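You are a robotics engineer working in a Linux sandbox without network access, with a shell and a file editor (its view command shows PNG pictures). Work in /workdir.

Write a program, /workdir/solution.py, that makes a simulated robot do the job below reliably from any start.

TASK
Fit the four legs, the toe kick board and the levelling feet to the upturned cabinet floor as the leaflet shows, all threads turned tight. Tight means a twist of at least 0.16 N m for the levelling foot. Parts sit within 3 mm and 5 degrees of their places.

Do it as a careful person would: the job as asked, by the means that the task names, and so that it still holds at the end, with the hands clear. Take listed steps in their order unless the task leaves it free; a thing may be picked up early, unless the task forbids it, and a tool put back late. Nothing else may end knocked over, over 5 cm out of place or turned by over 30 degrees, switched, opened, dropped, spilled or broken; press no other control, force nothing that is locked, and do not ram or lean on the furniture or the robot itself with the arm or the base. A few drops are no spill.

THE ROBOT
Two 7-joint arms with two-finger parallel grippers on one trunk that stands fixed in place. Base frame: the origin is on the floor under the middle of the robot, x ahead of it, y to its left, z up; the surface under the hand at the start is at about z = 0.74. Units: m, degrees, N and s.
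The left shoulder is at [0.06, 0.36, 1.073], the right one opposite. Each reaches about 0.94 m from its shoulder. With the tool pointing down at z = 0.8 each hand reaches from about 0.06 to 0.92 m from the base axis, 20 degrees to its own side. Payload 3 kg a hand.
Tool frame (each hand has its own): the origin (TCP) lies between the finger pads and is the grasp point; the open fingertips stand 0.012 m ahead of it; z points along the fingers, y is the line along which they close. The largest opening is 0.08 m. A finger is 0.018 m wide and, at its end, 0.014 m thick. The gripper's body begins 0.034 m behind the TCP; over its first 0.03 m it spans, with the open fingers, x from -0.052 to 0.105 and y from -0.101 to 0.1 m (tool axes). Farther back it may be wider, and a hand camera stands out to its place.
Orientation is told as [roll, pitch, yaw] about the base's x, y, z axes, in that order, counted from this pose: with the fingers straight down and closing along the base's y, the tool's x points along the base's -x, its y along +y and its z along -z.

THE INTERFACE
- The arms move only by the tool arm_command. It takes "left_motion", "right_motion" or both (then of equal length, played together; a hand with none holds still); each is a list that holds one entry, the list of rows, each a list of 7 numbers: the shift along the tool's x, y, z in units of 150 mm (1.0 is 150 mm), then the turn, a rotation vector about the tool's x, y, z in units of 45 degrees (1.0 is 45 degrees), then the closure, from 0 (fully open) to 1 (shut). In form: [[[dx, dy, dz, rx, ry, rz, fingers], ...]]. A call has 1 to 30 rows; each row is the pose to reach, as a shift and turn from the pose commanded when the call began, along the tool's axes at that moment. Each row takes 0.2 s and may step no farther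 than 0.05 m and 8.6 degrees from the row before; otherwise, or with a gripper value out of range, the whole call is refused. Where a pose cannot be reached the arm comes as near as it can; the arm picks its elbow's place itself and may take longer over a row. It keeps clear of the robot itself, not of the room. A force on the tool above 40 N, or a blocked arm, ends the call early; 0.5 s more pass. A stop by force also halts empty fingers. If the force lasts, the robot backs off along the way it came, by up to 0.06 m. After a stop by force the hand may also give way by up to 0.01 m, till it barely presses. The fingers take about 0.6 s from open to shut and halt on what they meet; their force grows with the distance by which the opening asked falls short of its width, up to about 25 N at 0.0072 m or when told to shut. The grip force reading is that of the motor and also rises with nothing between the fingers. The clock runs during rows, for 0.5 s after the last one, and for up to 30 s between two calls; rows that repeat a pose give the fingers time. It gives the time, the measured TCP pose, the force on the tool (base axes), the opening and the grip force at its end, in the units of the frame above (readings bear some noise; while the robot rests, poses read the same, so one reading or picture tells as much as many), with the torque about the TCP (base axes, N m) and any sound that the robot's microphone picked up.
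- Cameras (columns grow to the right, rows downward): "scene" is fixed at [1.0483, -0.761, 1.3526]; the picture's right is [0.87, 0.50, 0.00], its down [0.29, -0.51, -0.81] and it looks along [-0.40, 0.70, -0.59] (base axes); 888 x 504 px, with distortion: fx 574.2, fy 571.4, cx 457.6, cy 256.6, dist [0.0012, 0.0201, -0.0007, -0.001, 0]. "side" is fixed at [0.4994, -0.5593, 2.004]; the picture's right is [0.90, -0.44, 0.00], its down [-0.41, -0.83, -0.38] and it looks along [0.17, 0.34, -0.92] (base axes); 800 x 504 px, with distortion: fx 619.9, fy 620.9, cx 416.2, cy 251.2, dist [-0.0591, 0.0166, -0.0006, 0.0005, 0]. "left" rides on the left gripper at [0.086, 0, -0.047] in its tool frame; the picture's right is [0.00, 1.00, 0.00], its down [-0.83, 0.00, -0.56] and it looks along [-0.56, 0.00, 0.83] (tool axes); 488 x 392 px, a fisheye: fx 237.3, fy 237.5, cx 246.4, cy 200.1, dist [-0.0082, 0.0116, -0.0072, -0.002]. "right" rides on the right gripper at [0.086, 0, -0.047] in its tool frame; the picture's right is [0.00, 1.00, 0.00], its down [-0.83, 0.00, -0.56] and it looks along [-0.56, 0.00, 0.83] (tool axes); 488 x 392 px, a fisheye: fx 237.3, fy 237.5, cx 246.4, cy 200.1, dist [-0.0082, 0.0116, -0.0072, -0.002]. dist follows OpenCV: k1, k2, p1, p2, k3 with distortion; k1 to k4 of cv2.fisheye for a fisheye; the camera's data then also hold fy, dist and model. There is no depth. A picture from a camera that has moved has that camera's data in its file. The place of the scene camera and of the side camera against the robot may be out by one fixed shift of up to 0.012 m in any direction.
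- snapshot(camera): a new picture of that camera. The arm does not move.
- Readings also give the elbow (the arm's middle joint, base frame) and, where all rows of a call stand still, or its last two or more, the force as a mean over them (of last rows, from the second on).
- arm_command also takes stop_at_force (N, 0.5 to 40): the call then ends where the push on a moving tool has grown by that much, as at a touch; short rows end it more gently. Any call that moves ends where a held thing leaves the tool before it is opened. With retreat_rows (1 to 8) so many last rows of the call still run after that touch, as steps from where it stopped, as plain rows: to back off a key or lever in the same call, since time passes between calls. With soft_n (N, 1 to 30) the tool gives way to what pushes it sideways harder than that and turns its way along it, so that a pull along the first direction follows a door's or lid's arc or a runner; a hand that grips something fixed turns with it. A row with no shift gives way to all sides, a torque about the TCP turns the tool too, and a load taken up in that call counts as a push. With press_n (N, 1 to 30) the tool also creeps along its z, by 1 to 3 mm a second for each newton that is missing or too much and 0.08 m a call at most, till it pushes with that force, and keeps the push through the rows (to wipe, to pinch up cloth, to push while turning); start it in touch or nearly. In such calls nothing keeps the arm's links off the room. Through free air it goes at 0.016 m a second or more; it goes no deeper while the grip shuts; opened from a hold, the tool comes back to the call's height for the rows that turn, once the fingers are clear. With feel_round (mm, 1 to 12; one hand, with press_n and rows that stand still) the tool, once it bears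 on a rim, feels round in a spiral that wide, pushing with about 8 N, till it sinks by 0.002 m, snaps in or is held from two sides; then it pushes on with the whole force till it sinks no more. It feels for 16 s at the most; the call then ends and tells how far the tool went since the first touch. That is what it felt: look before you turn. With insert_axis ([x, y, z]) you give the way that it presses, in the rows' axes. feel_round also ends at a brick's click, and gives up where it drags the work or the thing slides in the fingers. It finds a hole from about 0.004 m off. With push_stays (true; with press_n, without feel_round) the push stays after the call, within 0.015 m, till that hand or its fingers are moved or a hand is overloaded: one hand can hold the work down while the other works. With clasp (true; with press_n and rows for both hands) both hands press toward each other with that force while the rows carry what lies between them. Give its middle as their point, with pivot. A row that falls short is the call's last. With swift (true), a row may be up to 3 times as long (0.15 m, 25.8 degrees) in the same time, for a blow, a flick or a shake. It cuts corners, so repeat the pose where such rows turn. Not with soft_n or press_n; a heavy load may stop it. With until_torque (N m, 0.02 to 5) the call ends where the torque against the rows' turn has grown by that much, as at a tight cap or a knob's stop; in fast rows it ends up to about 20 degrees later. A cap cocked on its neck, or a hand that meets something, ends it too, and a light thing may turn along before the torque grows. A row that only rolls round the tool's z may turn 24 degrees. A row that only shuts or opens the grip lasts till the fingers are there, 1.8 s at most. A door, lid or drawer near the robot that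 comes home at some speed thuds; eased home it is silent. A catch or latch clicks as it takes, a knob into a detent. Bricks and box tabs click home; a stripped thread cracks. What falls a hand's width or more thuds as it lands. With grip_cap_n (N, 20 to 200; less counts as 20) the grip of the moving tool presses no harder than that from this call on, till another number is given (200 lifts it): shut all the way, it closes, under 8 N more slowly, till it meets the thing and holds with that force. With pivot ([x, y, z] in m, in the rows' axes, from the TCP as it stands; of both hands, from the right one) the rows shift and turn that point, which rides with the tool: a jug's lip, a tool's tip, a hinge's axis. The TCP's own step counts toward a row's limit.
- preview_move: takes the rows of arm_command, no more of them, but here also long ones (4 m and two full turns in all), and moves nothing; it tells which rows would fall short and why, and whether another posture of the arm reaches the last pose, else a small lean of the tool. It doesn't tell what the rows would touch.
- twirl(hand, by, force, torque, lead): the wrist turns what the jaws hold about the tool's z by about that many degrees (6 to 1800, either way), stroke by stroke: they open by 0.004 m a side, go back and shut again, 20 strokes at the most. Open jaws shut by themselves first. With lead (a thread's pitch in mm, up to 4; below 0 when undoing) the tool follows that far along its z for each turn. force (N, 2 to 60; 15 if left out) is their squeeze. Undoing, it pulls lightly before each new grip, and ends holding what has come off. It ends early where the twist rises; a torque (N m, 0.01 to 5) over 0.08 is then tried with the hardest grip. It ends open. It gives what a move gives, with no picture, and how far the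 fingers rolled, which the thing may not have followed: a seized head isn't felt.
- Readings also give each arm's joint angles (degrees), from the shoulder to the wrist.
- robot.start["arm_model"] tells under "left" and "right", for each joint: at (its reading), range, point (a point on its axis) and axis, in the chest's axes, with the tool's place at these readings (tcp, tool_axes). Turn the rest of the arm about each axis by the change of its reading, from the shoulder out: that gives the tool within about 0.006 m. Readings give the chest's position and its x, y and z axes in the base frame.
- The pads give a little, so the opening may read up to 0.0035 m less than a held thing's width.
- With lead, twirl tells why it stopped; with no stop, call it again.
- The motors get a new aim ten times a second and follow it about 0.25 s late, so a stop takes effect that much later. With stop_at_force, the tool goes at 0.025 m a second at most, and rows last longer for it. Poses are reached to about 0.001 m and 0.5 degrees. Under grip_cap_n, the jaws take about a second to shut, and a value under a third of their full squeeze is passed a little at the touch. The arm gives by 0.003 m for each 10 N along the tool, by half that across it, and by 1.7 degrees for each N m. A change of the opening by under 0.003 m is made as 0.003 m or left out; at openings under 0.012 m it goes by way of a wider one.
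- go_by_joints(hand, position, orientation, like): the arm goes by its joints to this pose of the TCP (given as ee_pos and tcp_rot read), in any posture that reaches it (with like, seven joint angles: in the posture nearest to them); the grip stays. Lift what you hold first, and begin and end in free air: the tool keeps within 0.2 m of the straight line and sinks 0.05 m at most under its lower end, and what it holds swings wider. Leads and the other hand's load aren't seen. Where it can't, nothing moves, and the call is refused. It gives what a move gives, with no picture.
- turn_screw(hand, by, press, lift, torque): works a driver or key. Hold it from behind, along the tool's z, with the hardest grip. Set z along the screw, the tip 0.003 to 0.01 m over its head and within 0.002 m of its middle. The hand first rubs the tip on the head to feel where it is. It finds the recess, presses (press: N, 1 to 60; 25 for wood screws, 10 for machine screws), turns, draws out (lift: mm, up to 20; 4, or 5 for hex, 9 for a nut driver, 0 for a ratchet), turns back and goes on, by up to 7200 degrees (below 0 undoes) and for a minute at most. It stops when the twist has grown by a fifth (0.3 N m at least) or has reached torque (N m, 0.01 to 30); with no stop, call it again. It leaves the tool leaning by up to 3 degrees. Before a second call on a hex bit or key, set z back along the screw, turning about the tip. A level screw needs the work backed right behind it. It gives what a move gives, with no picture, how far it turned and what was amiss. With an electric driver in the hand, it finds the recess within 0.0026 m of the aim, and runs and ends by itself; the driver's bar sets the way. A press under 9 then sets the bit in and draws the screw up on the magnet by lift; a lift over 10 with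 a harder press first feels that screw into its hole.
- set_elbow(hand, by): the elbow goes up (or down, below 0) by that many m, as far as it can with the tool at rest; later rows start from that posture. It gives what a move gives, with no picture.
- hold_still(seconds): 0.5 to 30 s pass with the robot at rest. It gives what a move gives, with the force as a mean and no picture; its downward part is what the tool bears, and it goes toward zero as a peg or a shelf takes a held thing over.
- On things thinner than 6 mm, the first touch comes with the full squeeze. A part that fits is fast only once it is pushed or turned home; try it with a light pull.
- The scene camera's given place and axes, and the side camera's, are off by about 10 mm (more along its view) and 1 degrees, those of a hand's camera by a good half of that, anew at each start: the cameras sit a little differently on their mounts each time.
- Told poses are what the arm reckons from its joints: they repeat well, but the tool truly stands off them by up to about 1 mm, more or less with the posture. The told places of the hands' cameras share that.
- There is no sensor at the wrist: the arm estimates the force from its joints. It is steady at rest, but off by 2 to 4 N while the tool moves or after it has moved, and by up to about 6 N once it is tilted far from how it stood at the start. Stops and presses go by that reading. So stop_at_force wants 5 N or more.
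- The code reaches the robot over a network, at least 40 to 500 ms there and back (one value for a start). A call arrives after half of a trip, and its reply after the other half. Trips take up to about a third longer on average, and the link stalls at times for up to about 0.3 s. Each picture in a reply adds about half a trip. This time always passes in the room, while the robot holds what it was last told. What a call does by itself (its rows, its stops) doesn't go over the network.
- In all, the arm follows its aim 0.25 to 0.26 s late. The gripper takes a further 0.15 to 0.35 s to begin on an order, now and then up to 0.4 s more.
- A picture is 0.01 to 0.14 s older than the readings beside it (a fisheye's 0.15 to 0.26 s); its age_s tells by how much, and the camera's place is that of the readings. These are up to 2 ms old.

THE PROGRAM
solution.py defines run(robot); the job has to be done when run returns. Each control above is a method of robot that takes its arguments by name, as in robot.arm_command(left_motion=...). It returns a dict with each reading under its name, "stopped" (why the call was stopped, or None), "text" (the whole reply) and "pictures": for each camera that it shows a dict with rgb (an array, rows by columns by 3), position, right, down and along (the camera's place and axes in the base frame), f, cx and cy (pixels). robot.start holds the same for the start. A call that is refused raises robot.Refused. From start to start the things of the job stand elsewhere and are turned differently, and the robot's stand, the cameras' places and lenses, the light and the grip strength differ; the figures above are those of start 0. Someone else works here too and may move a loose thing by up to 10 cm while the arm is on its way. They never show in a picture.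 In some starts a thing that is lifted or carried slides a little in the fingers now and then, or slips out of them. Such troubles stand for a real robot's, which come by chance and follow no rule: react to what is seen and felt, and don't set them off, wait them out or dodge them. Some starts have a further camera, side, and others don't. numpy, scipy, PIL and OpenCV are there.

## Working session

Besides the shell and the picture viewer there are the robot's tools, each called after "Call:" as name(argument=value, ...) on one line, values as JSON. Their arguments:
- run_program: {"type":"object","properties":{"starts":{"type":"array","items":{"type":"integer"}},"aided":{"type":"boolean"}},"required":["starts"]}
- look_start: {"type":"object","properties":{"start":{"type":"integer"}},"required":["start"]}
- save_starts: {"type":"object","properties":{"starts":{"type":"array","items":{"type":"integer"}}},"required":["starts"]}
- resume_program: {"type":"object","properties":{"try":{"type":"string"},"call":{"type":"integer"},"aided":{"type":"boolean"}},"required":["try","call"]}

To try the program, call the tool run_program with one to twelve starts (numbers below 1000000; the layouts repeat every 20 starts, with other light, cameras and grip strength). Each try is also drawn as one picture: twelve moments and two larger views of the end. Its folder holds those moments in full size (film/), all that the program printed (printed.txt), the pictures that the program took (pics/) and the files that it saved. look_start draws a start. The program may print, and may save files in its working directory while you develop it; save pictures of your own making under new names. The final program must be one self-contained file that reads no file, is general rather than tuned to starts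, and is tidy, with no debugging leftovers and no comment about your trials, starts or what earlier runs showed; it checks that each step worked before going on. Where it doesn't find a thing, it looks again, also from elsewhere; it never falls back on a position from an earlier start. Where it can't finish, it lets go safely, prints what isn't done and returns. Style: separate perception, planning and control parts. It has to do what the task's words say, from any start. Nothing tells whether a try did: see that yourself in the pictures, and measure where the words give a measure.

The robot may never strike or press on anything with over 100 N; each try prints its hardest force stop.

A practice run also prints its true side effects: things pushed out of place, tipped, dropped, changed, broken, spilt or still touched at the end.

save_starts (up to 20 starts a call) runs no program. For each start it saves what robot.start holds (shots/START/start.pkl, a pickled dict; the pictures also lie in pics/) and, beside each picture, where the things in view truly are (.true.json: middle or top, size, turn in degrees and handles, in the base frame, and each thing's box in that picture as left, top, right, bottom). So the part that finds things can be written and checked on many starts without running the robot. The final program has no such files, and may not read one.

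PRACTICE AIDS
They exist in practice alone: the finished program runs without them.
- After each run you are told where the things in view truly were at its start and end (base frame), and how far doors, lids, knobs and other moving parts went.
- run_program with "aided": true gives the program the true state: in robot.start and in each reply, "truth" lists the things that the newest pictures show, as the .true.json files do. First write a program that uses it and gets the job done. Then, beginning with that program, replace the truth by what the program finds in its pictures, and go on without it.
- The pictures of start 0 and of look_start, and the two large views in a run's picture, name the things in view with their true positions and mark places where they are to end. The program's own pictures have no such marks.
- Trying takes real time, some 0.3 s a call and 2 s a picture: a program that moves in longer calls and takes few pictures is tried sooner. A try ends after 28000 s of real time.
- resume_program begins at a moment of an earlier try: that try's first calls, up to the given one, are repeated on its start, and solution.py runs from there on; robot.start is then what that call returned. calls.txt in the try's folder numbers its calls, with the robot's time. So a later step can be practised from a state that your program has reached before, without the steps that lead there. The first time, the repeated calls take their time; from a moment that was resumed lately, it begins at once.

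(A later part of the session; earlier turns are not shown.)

View /workdir/pics/m.png

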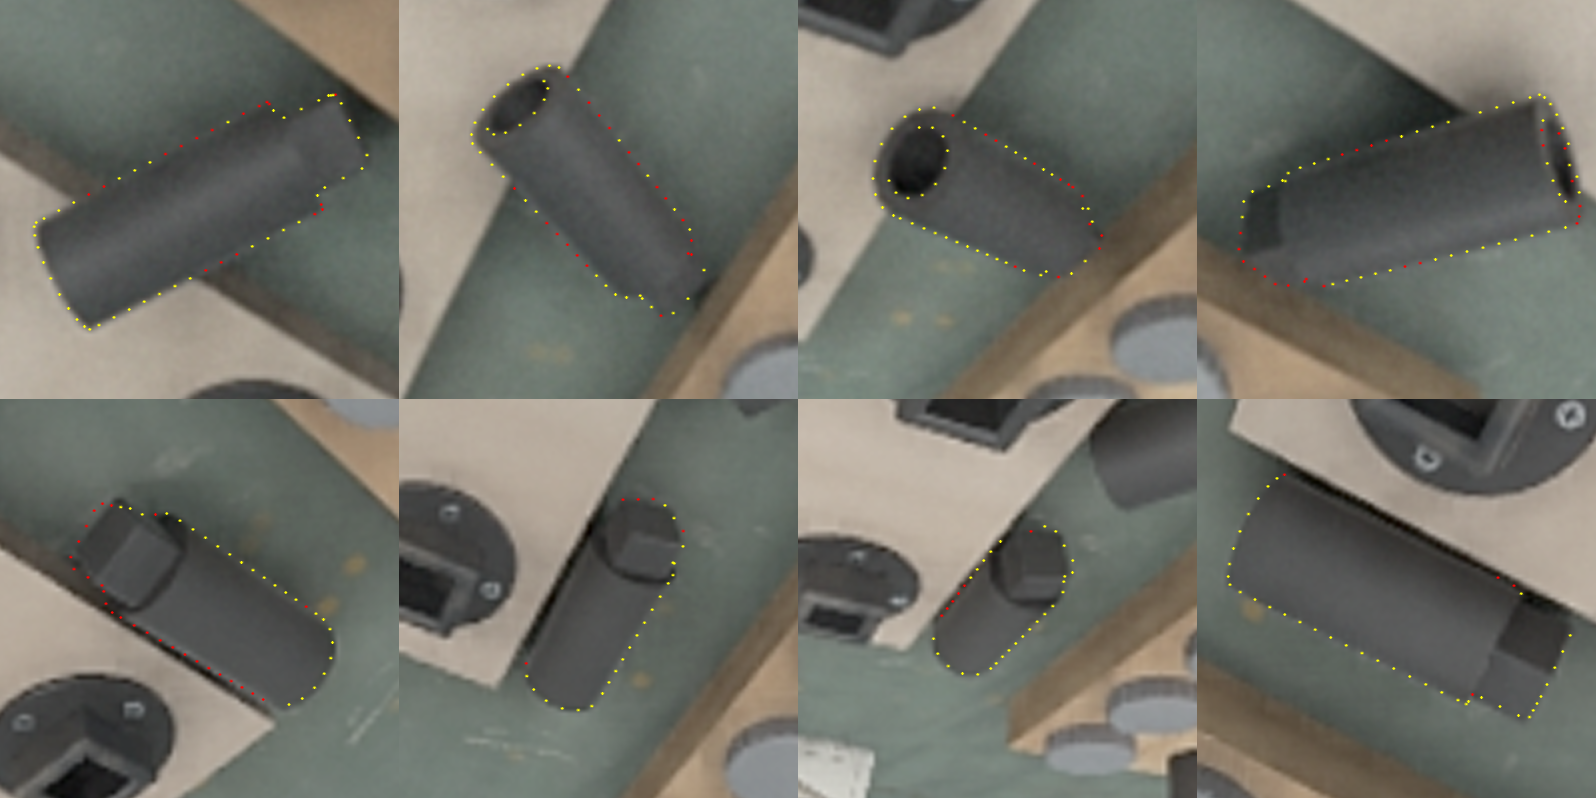

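```bash
cd /workdir && ls -la . src && wc -l src/*.py && cat build.sh
```

```text
.:
total 268
drwxr-xr-x  7 agent agent  4096 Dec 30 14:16 .
drwxr-xr-x 22 root  root   4096 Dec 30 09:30 ..
-rwxr-xr-x  1 agent agent   253 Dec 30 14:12 brief.sh
-rwxr-xr-x  1 agent agent   265 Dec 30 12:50 build.sh
-rw-r--r--  1 agent agent  4896 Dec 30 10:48 cal.pkl
-rw-r--r--  1 agent agent  1471 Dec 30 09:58 cam.py
-rw-r--r--  1 agent agent   974 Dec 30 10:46 col.py
-rw-r--r--  1 agent agent  4002 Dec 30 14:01 debug.py
-rw-r--r--  1 agent agent  2681 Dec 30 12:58 dev.py
-rw-r--r--  1 agent agent  3843 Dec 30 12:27 dims.pkl
-rw-r--r--  1 agent agent  5198 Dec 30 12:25 dims.py
-rw-r--r--  1 agent agent  1837 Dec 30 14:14 ev.py
-rw-r--r--  1 agent agent  1454 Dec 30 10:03 exp1.py
-rw-r--r--  1 agent agent  1320 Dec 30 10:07 exp2.py
-rw-r--r--  1 agent agent  1690 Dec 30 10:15 exp3.py
-rw-r--r--  1 agent agent   995 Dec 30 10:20 exp4.py
-rw-r--r--  1 agent agent  4798 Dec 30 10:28 exp5.py
-rw-r--r--  1 agent agent   546 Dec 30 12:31 exp6.py
-rw-r--r--  1 agent agent  4271 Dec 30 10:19 fit0.py
-rw-r--r--  1 agent agent   982 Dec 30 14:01 h_drop.py
-rw-r--r--  1 agent agent   220 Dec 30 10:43 lg.py
-rw-r--r--  1 agent agent   753 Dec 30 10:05 mont.py
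-rw-r--r--  1 agent agent     0 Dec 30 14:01 out.txt
drwxr-xr-x  2 agent agent  4096 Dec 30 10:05 pics
drwxr-xr-x 35 agent agent  4096 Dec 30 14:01 runs
drwxr-xr-x 22 agent agent  4096 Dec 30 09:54 shots
-rw-r--r--  1 agent agent 81847 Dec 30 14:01 solution.py
drwxr-xr-x  2 agent agent  4096 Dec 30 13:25 src
drwxr-xr-x  3 agent agent  4096 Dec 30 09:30 start0
-rw-r--r--  1 agent agent   812 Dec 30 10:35 surv.py
-rw-r--r--  1 agent agent   948 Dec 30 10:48 t1.py
-rw-r--r--  1 agent agent   355 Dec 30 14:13 t10.py
-rw-r--r--  1 agent agent   511 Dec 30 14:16 t11.py
-rw-r--r--  1 agent agent   652 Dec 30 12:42 t2.py
-rw-r--r--  1 agent agent  1897 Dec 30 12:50 t3.py
-rw-r--r--  1 agent agent   996 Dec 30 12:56 t4.py
-rw-r--r--  1 agent agent   890 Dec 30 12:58 t5.py
-rw-r--r--  1 agent agent   640 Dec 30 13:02 t6.py
-rw-r--r--  1 agent agent   434 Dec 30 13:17 t7.py
-rw-r--r--  1 agent agent   570 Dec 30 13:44 t8.py
-rw-r--r--  1 agent agent   618 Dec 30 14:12 t9.py
-rw-r--r--  1 agent agent  2947 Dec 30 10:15 xlib.py
-rw-r--r--  1 agent agent   856 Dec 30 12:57 z.py

src:
total 92
drwxr-xr-x 2 agent agent  4096 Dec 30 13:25 .
drwxr-xr-x 7 agent agent  4096 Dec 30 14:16 ..
-rw-r--r-- 1 agent agent  8828 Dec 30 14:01 p1_model.py
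-rw-r--r-- 1 agent agent 32225 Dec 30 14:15 p2_perception.py
-rw-r--r-- 1 agent agent 16130 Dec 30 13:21 p3_planning.py
-rw-r--r-- 1 agent agent  5487 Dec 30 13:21 p4_control.py
-rw-r--r-- 1 agent agent 14721 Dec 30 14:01 p5_job.py
  226 src/p1_model.py
  627 src/p2_perception.py
  303 src/p3_planning.py
  124 src/p4_control.py
  357 src/p5_job.py
 1637 total
#!/bin/bash
# build.sh [final | hookfile]
cd /workdir
cat src/p*.py > solution.py
if [ "$1" != final ]; then if [ -n "$1" ]; then sed "/^#HOOK/r $1" debug.py >> solution.py; else cat debug.py >> solution.py; fi; fi
python -c "import solution" && rm -rf __pycache__
```

```bash
cd /workdir && cat src/p0*.py src/p1*.py
```

```text
"""Fits four legs, the toe kick board and four levelling feet to an upturned cabinet floor.

The file has five parts: the shapes of the things, perception (hand cameras), planning (grasps
and paths), control (the arms) and the job itself.  Units are metres, degrees and newtons; a
pose is a 4 x 4 matrix in the base frame.
"""
import itertools
from collections import Counter, deque, namedtuple

import cv2
import numpy as np
from scipy.ndimage import uniform_filter
from scipy.optimize import linear_sum_assignment
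from scipy.spatial.transform import Rotation

# =============================================================================================
# Geometry and the shapes of the things
# =============================================================================================

X, Y, Z = np.eye(3)


def unit(v):
    return v / np.maximum(np.linalg.norm(v, axis=-1, keepdims=True), 1e-12)


def wrap(degrees, period=360.0):
    return (degrees + period / 2) % period - period / 2


def angle_between(a, b):
    return np.degrees(np.arccos(np.clip(np.sum(unit(a) * unit(b), axis=-1), -1, 1)))


def turn(axis, degrees):
    """The pose that turns about an axis through the origin."""
    pose = np.eye(4)
    pose[:3, :3] = Rotation.from_rotvec(np.radians(degrees) * unit(np.asarray(axis, float))).as_matrix()
    return pose


def shift(*vector):
    pose = np.eye(4)
    pose[:3, 3] = np.ravel(vector)
    return pose


def upright(position, yaw=0.0):
    return shift(position) @ turn(Z, yaw)


def raised(pose, metres):
    return shift(0, 0, metres) @ pose


def yaw_of(pose):
    return np.degrees(np.arctan2(pose[1, 0] - pose[0, 1], pose[0, 0] + pose[1, 1]))


def tilt_of(pose):
    return angle_between(pose[:3, 2], Z)


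def transform(pose, points):
    return np.asarray(points) @ pose[:3, :3].T + pose[:3, 3]


def invert(pose):
    inverse = np.eye(4)
    inverse[:3, :3] = pose[:3, :3].T
    inverse[:3, 3] = -pose[:3, :3].T @ pose[:3, 3]
    return inverse


def distance(a, b):
    return np.linalg.norm(a[:3, 3] - b[:3, 3])


def rotation_between(a, b):
    """The turn from pose a to pose b, as a rotation vector in degrees along a's axes."""
    return Rotation.from_matrix(a[:3, :3].T @ b[:3, :3]).as_rotvec(degrees=True)


# A solid is a box or an upright cylinder in its thing's frame.
Solid = namedtuple("Solid", "round centre half colour")


def box(colour, x, y, z):
    low, high = np.sort([x, y, z], axis=1).T
    return Solid(False, (low + high) / 2, (high - low) / 2, colour)


def cylinder(colour, radius, z, at=(0.0, 0.0)):
    return Solid(True, np.array([*at, np.mean(z)]), np.array([radius, radius, (z[1] - z[0]) / 2]), colour)


def span(middle, width):
    return middle - width / 2, middle + width / 2


TABLE_Z = 0.74
FLOOR_THICKNESS, SOCKET_HEIGHT, SOCKET_WIDTH = 0.018, 0.022, 0.036
SOCKETS = [(0.105, 0.075), (-0.105, 0.075), (0.105, -0.075), (-0.105, -0.075)]
LEG_RADIUS, LEG_HEIGHT, SPIGOT_LENGTH = 0.0169, 0.073, 0.017
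FOOT_RADIUS, FOOT_THICKNESS, STUD_RADIUS, STUD_LENGTH = 0.025, 0.013, 0.0103, 0.024
THREAD_LENGTH, THREAD_PITCH = 0.012, 0.004
BOARD_THICKNESS, BOARD_HEIGHT = 0.012, 0.092
RING_OFFSET, RING_RADIUS, RING_Z = 0.040, 0.0214, (-0.006, 0.010)
RACK_HEIGHT, HOLDER_HEIGHT, HOLDER_SEAT = 0.030, 0.032, 0.008
RACK_HOLES = list(itertools.product((-0.105, -0.035, 0.035, 0.105), (-0.035, 0.035)))
SKIN = 0.0002

# Origins: the floor's and the rack's at the middle of the top face, a leg's at its shoulder,
# a foot's under its disc, the board's in the middle of its plate, the holder's on the table.
# An opening is a dark skin on the face that it is in.
SHAPES = {
    "floor": [box("wood", span(0, 0.3034), span(0, 0.259), (-FLOOR_THICKNESS, 0))] + [
        solid for x, y in SOCKETS for solid in (
            cylinder("black", 0.034, (0, 0.0033), (x, y)),
            box("black", span(x, SOCKET_WIDTH), span(y, SOCKET_WIDTH), (0, 0.0205)),
            box("hollow", span(x, 0.0227), span(y, 0.0227), span(0.0205, SKIN)))],
    "rack": [box("oak", span(0, 0.28), span(0, 0.14), (-RACK_HEIGHT, 0))] + [
        cylinder("hole", 0.012, span(0, SKIN), at) for at in RACK_HOLES],
    "holder": [box("oak", span(x, 0.04), (0.007 * side, 0.0395 * side), (0, HOLDER_HEIGHT))
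               for x in (-0.06, 0.06) for side in (-1, 1)],
    "leg": [cylinder("black", LEG_RADIUS, (0, LEG_HEIGHT)),
            box("black", span(0, 0.0208), span(0, 0.0208), (-SPIGOT_LENGTH, 0)),
            cylinder("hollow", 0.0109, span(LEG_HEIGHT, SKIN))],
    "foot": [cylinder("grey", FOOT_RADIUS, (0.0013, FOOT_THICKNESS)),
             cylinder("grey", STUD_RADIUS, (-0.0215, 0.0013))],
    "board": [box("wood", span(0, 0.3037), span(0, 0.0117), span(0, 0.0914))] + [
        solid for x in (-0.105, 0.105) for solid in (
            cylinder("black", RING_RADIUS, RING_Z, (x, -RING_OFFSET)),
            box("black", span(x, 0.017), (-0.021, -0.006), RING_Z),
            box("black", span(x, 0.039), (-0.009, -0.006), span(np.mean(RING_Z), 0.029)))],
}
# Swung out about its upper edge, the board gets its lower edge past the flanges of the sockets.
BOARD_VEER = shift(0, 0, BOARD_HEIGHT / 2) @ turn(X, 1.5) @ shift(0, 0, -BOARD_HEIGHT / 2)
STANDING_HEIGHT = {"floor": TABLE_Z + FLOOR_THICKNESS, "rack": TABLE_Z + RACK_HEIGHT, "holder": TABLE_Z}

FULL_OPENING, FINGERTIP = 0.08, 0.012
TOOL_DOWN = turn(Y, 180)


def finger_solids(opening):
    """The fingers in the tool frame."""
    return [solid for side in (-1, 1) for solid in (
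        box("gripper", span(0, 0.018), (side * opening / 2, side * (opening / 2 + 0.014)), (-0.012, FINGERTIP)),
        box("gripper", span(0, 0.022), (side * (opening / 2 + 0.002), side * (opening / 2 + 0.026)),
            (-0.036, -0.008)))]


HAND_SOLIDS = [box("gripper", span(0, 0.04), span(0, 0.204), (-0.06, -0.034)),
               box("gripper", span(0, 0.064), span(0, 0.204), (-0.11, -0.055)),
               box("gripper", (0.03, 0.105), span(0, 0.05), (-0.09, -0.034)),
               cylinder("gripper", 0.052, (-0.26, -0.06))]


class Thing:
    """A rigid thing, the pose that it is believed to have and the place that it sits in.

    A thing that is lost keeps the pose that it had last, if any.
    """

    def __init__(self, kind, pose=None, solids=None, place=None):
        self.kind, self.pose, self.solids, self.place = kind, pose, solids or SHAPES[kind], place
        self.lost = pose is None

    def at(self, pose, place=None):
        return Thing(self.kind, pose, self.solids, place)

    def lose(self):
        self.lost, self.place = True, None

    @property
    def root(self):
        """The thing on the table that this one sits on, directly or not; else itself."""
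        return self.place.base.root if self.place and self.place.base else self


class Place:
    """A seat for a part on some thing (None: the table).

    The part fits it at each of the yaws, and sinks by the depth from the first touch to the seat.
    The veer is a small change of its pose on the last of that way.
    """

    def __init__(self, base, offset, yaws=(0,), depth=0.0, veer=np.eye(4)):
        self.base, self.offset, self.yaws, self.depth, self.veer = base, offset, yaws, depth, veer

    def pose(self, yaw=0.0):
        return (self.base.pose if self.base else np.eye(4)) @ self.offset @ turn(Z, yaw)


def signed_distance(solid, points):
    """The distance from points, given in its thing's frame, to a solid; below 0 inside."""
    local = points - solid.centre
    if solid.round:
        gap = np.stack([np.hypot(local[..., 0], local[..., 1]) - solid.half[0],
                        np.abs(local[..., 2]) - solid.half[2]], axis=-1)
    else:
        gap = np.abs(local) - solid.half
    return np.linalg.norm(np.maximum(gap, 0), axis=-1) + np.minimum(gap.max(axis=-1), 0)


def surface_points(solids, spacing):
    """Points spread over the surfaces of some solids."""
    points = []
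    for solid in solids:
        steps = [np.linspace(-1, 1, max(2, int(np.ceil(2 * h / spacing)) + 1)) for h in solid.half]
        grid = np.array(list(itertools.product(*steps)))
        grid = grid[np.abs(grid).max(axis=1) == 1]
        if solid.round:
            grid[:, :2] = unit(grid[:, :2]) * np.abs(grid[:, :2]).max(axis=1, keepdims=True)
        points.append(solid.centre + grid * solid.half)
    return np.vstack(points)


SURFACES = {kind: surface_points([solid for solid in solids if solid.half.min() > SKIN], 0.008)
            for kind, solids in SHAPES.items()}


def gap_to(things, points):
    """The distance from the nearest of some points to the table or to one of the things."""
    return min([points[:, 2].min() - TABLE_Z] + [signed_distance(solid, transform(invert(thing.pose), points)).min()
                                                 for thing in things for solid in thing.solids])cat: 'src/p0*.py': No such file or directory
```

```bash
cd /workdir && sed -n 1,330p src/p2_perception.py
```

```text
# =============================================================================================
# Perception
# =============================================================================================

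# Colours against the table top's, as logarithms: brightness, red over blue, green over both.
# Each has its usual value and the range of its brightness from shade to gloss.
Colour = namedtuple("Colour", "usual darkest brightest")
COLOURS = {
    "table": Colour((0.0, 0.0, 0.0), -0.7, 0.3),
    "wood": Colour((0.35, 0.24, -0.09), -0.3, 0.7),
    "oak": Colour((0.3, 0.47, -0.065), -0.5, 0.6),
    "grey": Colour((0.0, -0.01, -0.10), -0.4, 0.35),
    "black": Colour((-0.75, 0.02, -0.10), -2.0, -0.2),
    "hollow": Colour((-1.3, 0.02, -0.10), -3.0, -0.6),
    "hole": Colour((-0.9, 0.4, -0.07), -2.5, -0.4),
    "gripper": Colour((0.7, 0.0, -0.10), 0.5, 1.2),
}
COLOUR_NAMES = list(COLOURS)
USUAL_COLOURS = np.array([colour.usual for colour in COLOURS.values()])
COLOUR_AXES = np.array([[1 / 3, 1 / 3, 1 / 3], [1, 0, -1], [-0.5, 1, -0.5]])
COLOUR_WEIGHTS = np.array([1.0, 1.6, 3.5])
USUAL_LEVELS = np.exp(USUAL_COLOURS @ np.linalg.inv(COLOUR_AXES).T)
BRIGHTNESS_RANGES = np.array([colour[1:] for colour in COLOURS.values()])
TABLE, BLACK, GRIPPER = map(COLOUR_NAMES.index, ("table", "black", "gripper"))


def told_pose(picture):
    pose = shift(picture["position"])
    pose[:3, :3] = Rotation.from_matrix(
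        np.column_stack([picture["right"], picture["down"], picture["along"]])).as_matrix()
    return pose


class HandCamera:
    """A fisheye camera on a gripper.  Its pose is how it is found to sit against its told mount."""

    def __init__(self, picture, tool):
        self.focal = np.array([picture["f"], picture["fy"]])
        self.centre = np.array([picture["cx"], picture["cy"]])
        self.distortion = np.asarray(picture["dist"], float)
        self.mount, self.pose = invert(tool) @ told_pose(picture), np.eye(4)
        rows, columns = picture["rgb"].shape[:2]
        self.pixel_rays = self._rays(np.dstack(np.meshgrid(np.arange(columns), np.arange(rows))))
        rim = cv2.blur(picture["rgb"].max(axis=2), (5, 5)) <= 6
        rim &= angle_between(self.pixel_rays, Z) > 45
        self.field = cv2.erode(np.uint8(~rim), np.ones((13, 13), np.uint8), borderValue=0) > 0

    def _bend(self, angle):
        return angle * np.polyval([*self.distortion[::-1], 1], angle ** 2)

    def _rays(self, pixels):
        flat = (pixels - self.centre) / self.focal
        angles = np.linspace(0, 1.35, 200)
        angle = np.interp(np.linalg.norm(flat, axis=-1), self._bend(angles), angles)[..., None]
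        return np.concatenate([unit(flat) * np.sin(angle), np.cos(angle)], axis=-1)

    def project(self, points):
        angle = np.arctan2(np.linalg.norm(points[..., :2], axis=-1), points[..., 2])
        bent = self._bend(np.minimum(angle, 1.35))[..., None]
        return unit(points[..., :2]) * bent * self.focal + self.centre


class View:
    """One picture of a hand camera, its colours set against the table top's."""

    def __init__(self, camera, picture, opening):
        self.camera, self.opening = camera, opening
        self.told_tool = told_pose(picture) @ invert(camera.mount)
        self.gripper = Thing("gripper", self.told_tool, finger_solids(opening) + HAND_SOLIDS[:2])
        rgb = picture["rgb"].astype(np.float32) + 4
        smooth = np.log(cv2.GaussianBlur(rgb, (0, 0), 1.2))
        table = self._table_colour(smooth)
        self.tones = np.float32((smooth - table) @ COLOUR_AXES.T)
        greenness = np.clip(-self.tones[..., 2] / USUAL_COLOURS[BLACK, 2] + 1, 0, 1)
        self.layers = np.float32(np.dstack([cv2.GaussianBlur(rgb, (0, 0), 0.6) / np.exp(table), greenness]))

    def _table_colour(self, log_rgb):
        """The table top is the greenest of the large surfaces under the camera."""
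        downward = self.camera.pixel_rays @ self.pose[2, :3] < -0.45
        pixels = log_rgb[self.camera.field & downward]
        green = pixels @ COLOUR_AXES[2]
        return np.median(pixels[green > np.percentile(green, 95) - 0.04], axis=0)

    @property
    def pose(self):
        return self.gripper.pose @ self.camera.mount @ self.camera.pose

    def project(self, points):
        return self.camera.project(transform(invert(self.pose), points))

    def sample(self, image, pixels):
        """An image's values at these pixels; 0 outside the camera's field."""
        rows, columns = image.shape[:2]
        u = np.clip(np.rint(pixels[..., 0]).astype(int), 0, columns - 1)
        v = np.clip(np.rint(pixels[..., 1]).astype(int), 0, rows - 1)
        return image[v, u] * self.camera.field[v, u]

    def likeness(self, name):
        """For each pixel, from 0 to 1, how well it has this colour."""
        usual, darkest, brightest = COLOURS[name]
        light = self.tones[..., 0]
        off = np.maximum(np.maximum(darkest - light, light - brightest), 0) / 0.12
        grain = 1 + np.maximum(-light - 0.4, 0)
        hue, table_hue = (np.sum(((self.tones[..., 1:] - centre) / (0.09, 0.04)) ** 2, axis=-1) / grain ** 2
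                          for centre in (usual[1:], 0))
        return np.exp(-0.5 * (off ** 2 + hue + 2 * np.maximum(hue - table_hue, 0)))

    def expected(self, things):
        """For each pixel, the colour and the depth that it would have if the things were as believed."""
        rays = self.camera.pixel_rays[::2, ::2]
        colours, _, depth = cast(things + [self.gripper], self.pose[:3, 3],
                                 rays.reshape(-1, 3) @ self.pose[:3, :3].T)
        size = self.tones.shape[1::-1]
        return [cv2.resize(np.float32(image).reshape(rays.shape[:2]), size, interpolation=cv2.INTER_NEAREST)
                for image in (colours, depth)]


# ---- What a camera would see

def entry_depths(solid, origin, rays):
    """How far along each ray a solid is entered (all in its thing's frame); inf for a miss."""
    start = origin - solid.centre
    rays = np.where(np.abs(rays) < 1e-9, 1e-9, rays)
    a, b = (-solid.half - start) / rays, (solid.half - start) / rays
    near, far = np.minimum(a, b).max(axis=1), np.maximum(a, b).min(axis=1)
    if solid.round:
        square = np.sum(rays[:, :2] ** 2, axis=1)
        middle = -(rays[:, :2] @ start[:2]) / square
        chord = middle ** 2 - (start[:2] @ start[:2] - solid.half[0] ** 2) / square
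        root = np.sqrt(np.maximum(chord, 0))
        near = np.maximum(near, middle - root)
        far = np.where(chord > 0, np.minimum(far, middle + root), -np.inf)
    return np.where((near < far) & (near > 0), near, np.inf)


def cast(things, origin, rays):
    """The colour that each ray meets first, the index of the thing (-1: the table) and its depth."""
    depth = np.full(len(rays), 10.0)
    colours, owners = np.full(len(rays), TABLE), np.full(len(rays), -1)
    for index, thing in enumerate(things):
        start, local = transform(invert(thing.pose), origin), rays @ thing.pose[:3, :3]
        for solid in thing.solids:
            offset = solid.centre - start
            near = np.flatnonzero(offset @ offset - (local @ offset) ** 2 <= solid.half @ solid.half)
            if len(near):
                entry = entry_depths(solid, start, local[near])
                first = entry < depth[near]
                depth[near[first]] = entry[first]
                colours[near[first]], owners[near[first]] = COLOUR_NAMES.index(solid.colour), index
    return colours, owners, depth


def outline(solid, eye, spacing):
    """Points of a solid's outline as seen from an eye, with tangents and outward directions."""
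    eye = eye - solid.centre
    pieces = []

    def line(middle, axis, outward):
        count = max(2, int(2 * solid.half[axis] / spacing))
        along = np.eye(3)[axis]
        steps = ((np.arange(count) + 0.5) / count * 2 - 1) * solid.half[axis]
        pieces.append((middle + np.outer(steps, along), np.tile(along, (count, 1)), np.tile(outward, (count, 1))))

    if solid.round:
        radius = solid.half[0]
        angles = np.linspace(0, 2 * np.pi, max(12, int(2 * np.pi * radius / spacing)), endpoint=False)
        normals = np.column_stack([np.cos(angles), np.sin(angles), 0 * angles])
        for end in (-1, 1):
            rim = normals[(normals @ eye > radius) != (end * eye[2] > solid.half[2])]
            pieces.append((rim * radius + end * solid.half[2] * Z, rim[:, [1, 0, 2]] * (-1, 1, 0), rim + end * Z))
        reach = np.hypot(eye[0], eye[1])
        if reach > radius and solid.half[2] > 0.001:
            for side in (-1, 1):
                angle = np.arctan2(eye[1], eye[0]) + side * np.arccos(radius / reach)
                normal = np.array([np.cos(angle), np.sin(angle), 0])
                line(normal * radius, 2, normal)
    else:
        for axis, one, other in itertools.product(range(3), (-1, 1), (-1, 1)):
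            i, j = (axis + 1) % 3, (axis + 2) % 3
            if solid.half[axis] > 0.001 and (one * eye[i] > solid.half[i]) != (other * eye[j] > solid.half[j]):
                outward = np.eye(3)[i] * one + np.eye(3)[j] * other
                line(outward * solid.half, axis, outward)
    if not pieces:
        return np.zeros((3, 0, 3))
    points, tangents, outwards = (np.vstack(part) for part in zip(*pieces))
    return np.array([points + solid.centre, tangents, outwards])


Edges = namedtuple("Edges", "points pixels normals inside outside")
FAINT = 0.5
PAD_BORDER = (0.0088, 0.0093, -0.0052)


def visible_edges(view, thing, scene):
    """The points of a thing's outline that should show in a view as a step in colour."""
    eye = view.pose[:3, 3]
    local_eye = transform(invert(thing.pose), eye)
    outlines = [outline(solid, local_eye, 0.018 * np.linalg.norm(local_eye - solid.centre))
                for solid in thing.solids]
    own = np.concatenate([np.full(part.shape[1], COLOUR_NAMES.index(solid.colour))
                          for solid, part in zip(thing.solids, outlines)])
    points, tangents, outwards = np.concatenate(outlines, axis=1) @ thing.pose[:3, :3].T
    points = points + thing.pose[:3, 3]
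    rays = unit(points - eye)
    across = unit(np.cross(rays, tangents))
    across *= np.sign(np.sum(across * outwards, axis=1, keepdims=True))
    things = [thing] + [other for other in scene if other is not thing] + [view.gripper]
    probes = [rays + step * across for step in (-0.005, 0.006, 0.016)]
    colours, owners, _ = cast(things, eye, unit(np.vstack(probes)))
    inside, outside, beyond = colours.reshape(3, -1)
    keep = ((owners[:len(points)] == 0) & (inside == own) & (outside != inside) & (outside == beyond)
            & (outside != GRIPPER) & view.sample(view.camera.field, view.project(points)))
    return edges_in_view(view, points[keep], tangents[keep], across[keep], inside[keep], outside[keep])


def pad_edges(view):
    """The borders between the dark pads and the light fingers: marks that ride with the tool."""
    parts = []
    for side, step in itertools.product((-1, 1), np.linspace(-0.0055, 0.0055, 12)):
        border = side * (view.opening / 2 + PAD_BORDER[1])
        parts += [((PAD_BORDER[0], border, step), Z, side * Y), ((step, border, PAD_BORDER[2]), X, side * Y)]
    points, tangents, across = np.array(parts).transpose(1, 0, 2) @ view.gripper.pose[:3, :3].T
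    return edges_in_view(view, points + view.gripper.pose[:3, 3], tangents, across,
                         np.full(len(parts), BLACK), np.full(len(parts), GRIPPER))


def edges_in_view(view, points, tangents, across, inside, outside):
    pixels = view.project(points)
    normals = unit(view.project(points + 1e-4 * tangents) - pixels)[:, ::-1] * (1, -1)
    normals *= np.sign(np.sum(normals * (view.project(points + 1e-4 * across) - pixels), axis=1, keepdims=True))
    return Edges(points, pixels, normals, inside, outside)


def measure_edges(view, edges, window):
    """How many pixels outward of each expected edge the real one lies, and whether it shows."""
    steps = np.arange(-window - 2, window + 2.1, 0.5)
    pixels = edges.pixels[:, None] + steps[:, None] * edges.normals[:, None]
    along = edges.normals[:, None, ::-1] * (1, -1)
    layers = np.mean([cv2.remap(view.layers, np.float32(pixels + aside * along), None, cv2.INTER_LINEAR,
                                borderMode=cv2.BORDER_REPLICATE) for aside in (-1.3, 0, 1.3)], axis=0)
    levels, greenness = layers[..., :3], layers[..., 3]

    # Against the table, shadows and unknown backdrops make it necessary to go by the colours seen.
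    metric = COLOUR_AXES * COLOUR_WEIGHTS[:, None]
    inside, outside, backdrop = USUAL_LEVELS[edges.inside], USUAL_LEVELS[edges.outside], edges.outside == TABLE
    light = np.clip(np.log(levels[:, :3]).mean(axis=(1, 2)), *BRIGHTNESS_RANGES[edges.inside].T)
    inside *= np.exp(backdrop * (light - USUAL_COLOURS[edges.inside, 0]))[:, None]
    seen = levels[:, -3:].mean(axis=1)
    distinct = backdrop & (np.linalg.norm(np.log(seen / inside) @ metric.T, axis=1) > 0.3)
    outside[distinct] = seen[distinct]
    middle = (inside + outside) / 2
    step = (outside - inside) / middle @ metric.T
    contrast = np.maximum(np.linalg.norm(step, axis=1, keepdims=True), 0.1)
    profile = np.einsum("nsc,nc->ns", levels / middle[:, None] @ metric.T, step / contrast)

    # A colourless thing that is about as light as the table shows by its lack of green alone.
    faint = (backdrop & (USUAL_COLOURS[edges.inside, 1] < 0.1) & (greenness[:, -3:].mean(axis=1) > 0.6)
             & (np.log(seen).mean(axis=1) - light < FAINT))
    profile[faint], contrast[faint] = 0.6 * greenness[faint], 0.6

    slope, steps = profile[:, 5:] - profile[:, :-5], steps[2:-3] + 0.25
    peaks = (slope[:, 1:-1] >= slope[:, :-2]) & (slope[:, 1:-1] > slope[:, 2:])
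    merit = np.minimum(slope[:, 1:-1], 0.8 * contrast) * np.exp(-0.4 * (steps[1:-1] / window) ** 2) * peaks
    best, rows = merit.argmax(axis=1) + 1, np.arange(len(slope))
    before, peak, after = (slope[rows, best + k] for k in (-1, 0, 1))
    offset = steps[best] + 0.25 * (after - before) / np.maximum(2 * peak - before - after, 1e-6)
    return offset, peaks[rows, best - 1] & (peak > 0.2)


# ---- Fitting poses to outlines

# How many pixels from an expected edge the real one is looked for, round by round.
WINDOWS, WIDE_WINDOWS, CLOSE_WINDOWS = (9, 5, 3, 2, 2), (14, 14, 10, 6, 4, 3, 2, 2), (9, 5, 3, 3)


def slide(direction, metres):
    """A freedom of a pose, as a twist as large as it is likely to be: a shift ..."""
    return np.concatenate([np.asarray(direction) * metres, np.zeros(3)])


def swing(axis, point, degrees):
    """... or a turn about an axis through a point."""
    spin = np.asarray(axis) * np.radians(degrees)
    return np.concatenate([np.cross(point, spin), spin])


def freedoms(pose, metres, degrees):
    """Shifts along and turns about a pose's own axes, each as large as given."""
    axes = pose[:3, :3].T
    return ([slide(axis, size) for axis, size in zip(axes, metres) if size]
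            + [swing(axis, pose[:3, 3], size) for axis, size in zip(axes, degrees) if size])


def leeway(thing):
    """How a thing that nobody holds may differ from its believed pose."""
    if thing.kind in STANDING_HEIGHT:
        return freedoms(thing.pose, (0.005, 0.005, 0.0005), (0.1, 0.1, 2))
    if thing.place and thing.place.base:
        return freedoms(thing.pose, (0.002, 0.002, 0.001), (1.5, 1.5, 1))
    return freedoms(thing.pose, [0.005] * 3, [6] * 3)


def moved(pose, twists, amounts):
    """A pose after so much of each twist."""
    twist = amounts @ np.asarray(twists)
    position = pose[:3, 3]
    result = turn(twist[3:], np.degrees(np.linalg.norm(twist[3:]))) @ pose
    result[:3, 3] = position + twist[:3] + np.cross(twist[3:], position)
    return result


def edge_motion(view, edges, twists):
    """By how many pixels each edge moves outward for each twist."""
    twists = np.asarray(twists)
    velocity = twists[None, :, :3] + np.cross(twists[None, :, 3:], edges.points[:, None])
    motion = view.project(edges.points[:, None] + 0.01 * velocity) - edges.pixels[:, None]
    return np.einsum("nkc,nc->nk", motion, edges.normals) / 0.01


def fit(views, scene, thing, twists, windows, camera=None):
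    """Moves a thing by its twists till its outline lies on the edges in the views.

    If a camera is given, the way it sits on its hand is fitted too, and with it how far the tool
    truly stood off its told poses.  Returns the share of the expected edges that were found in place.
    """
    def mount_twists(pose):
        return freedoms(pose, [0.005] * 3, [0.5] * 3)
```

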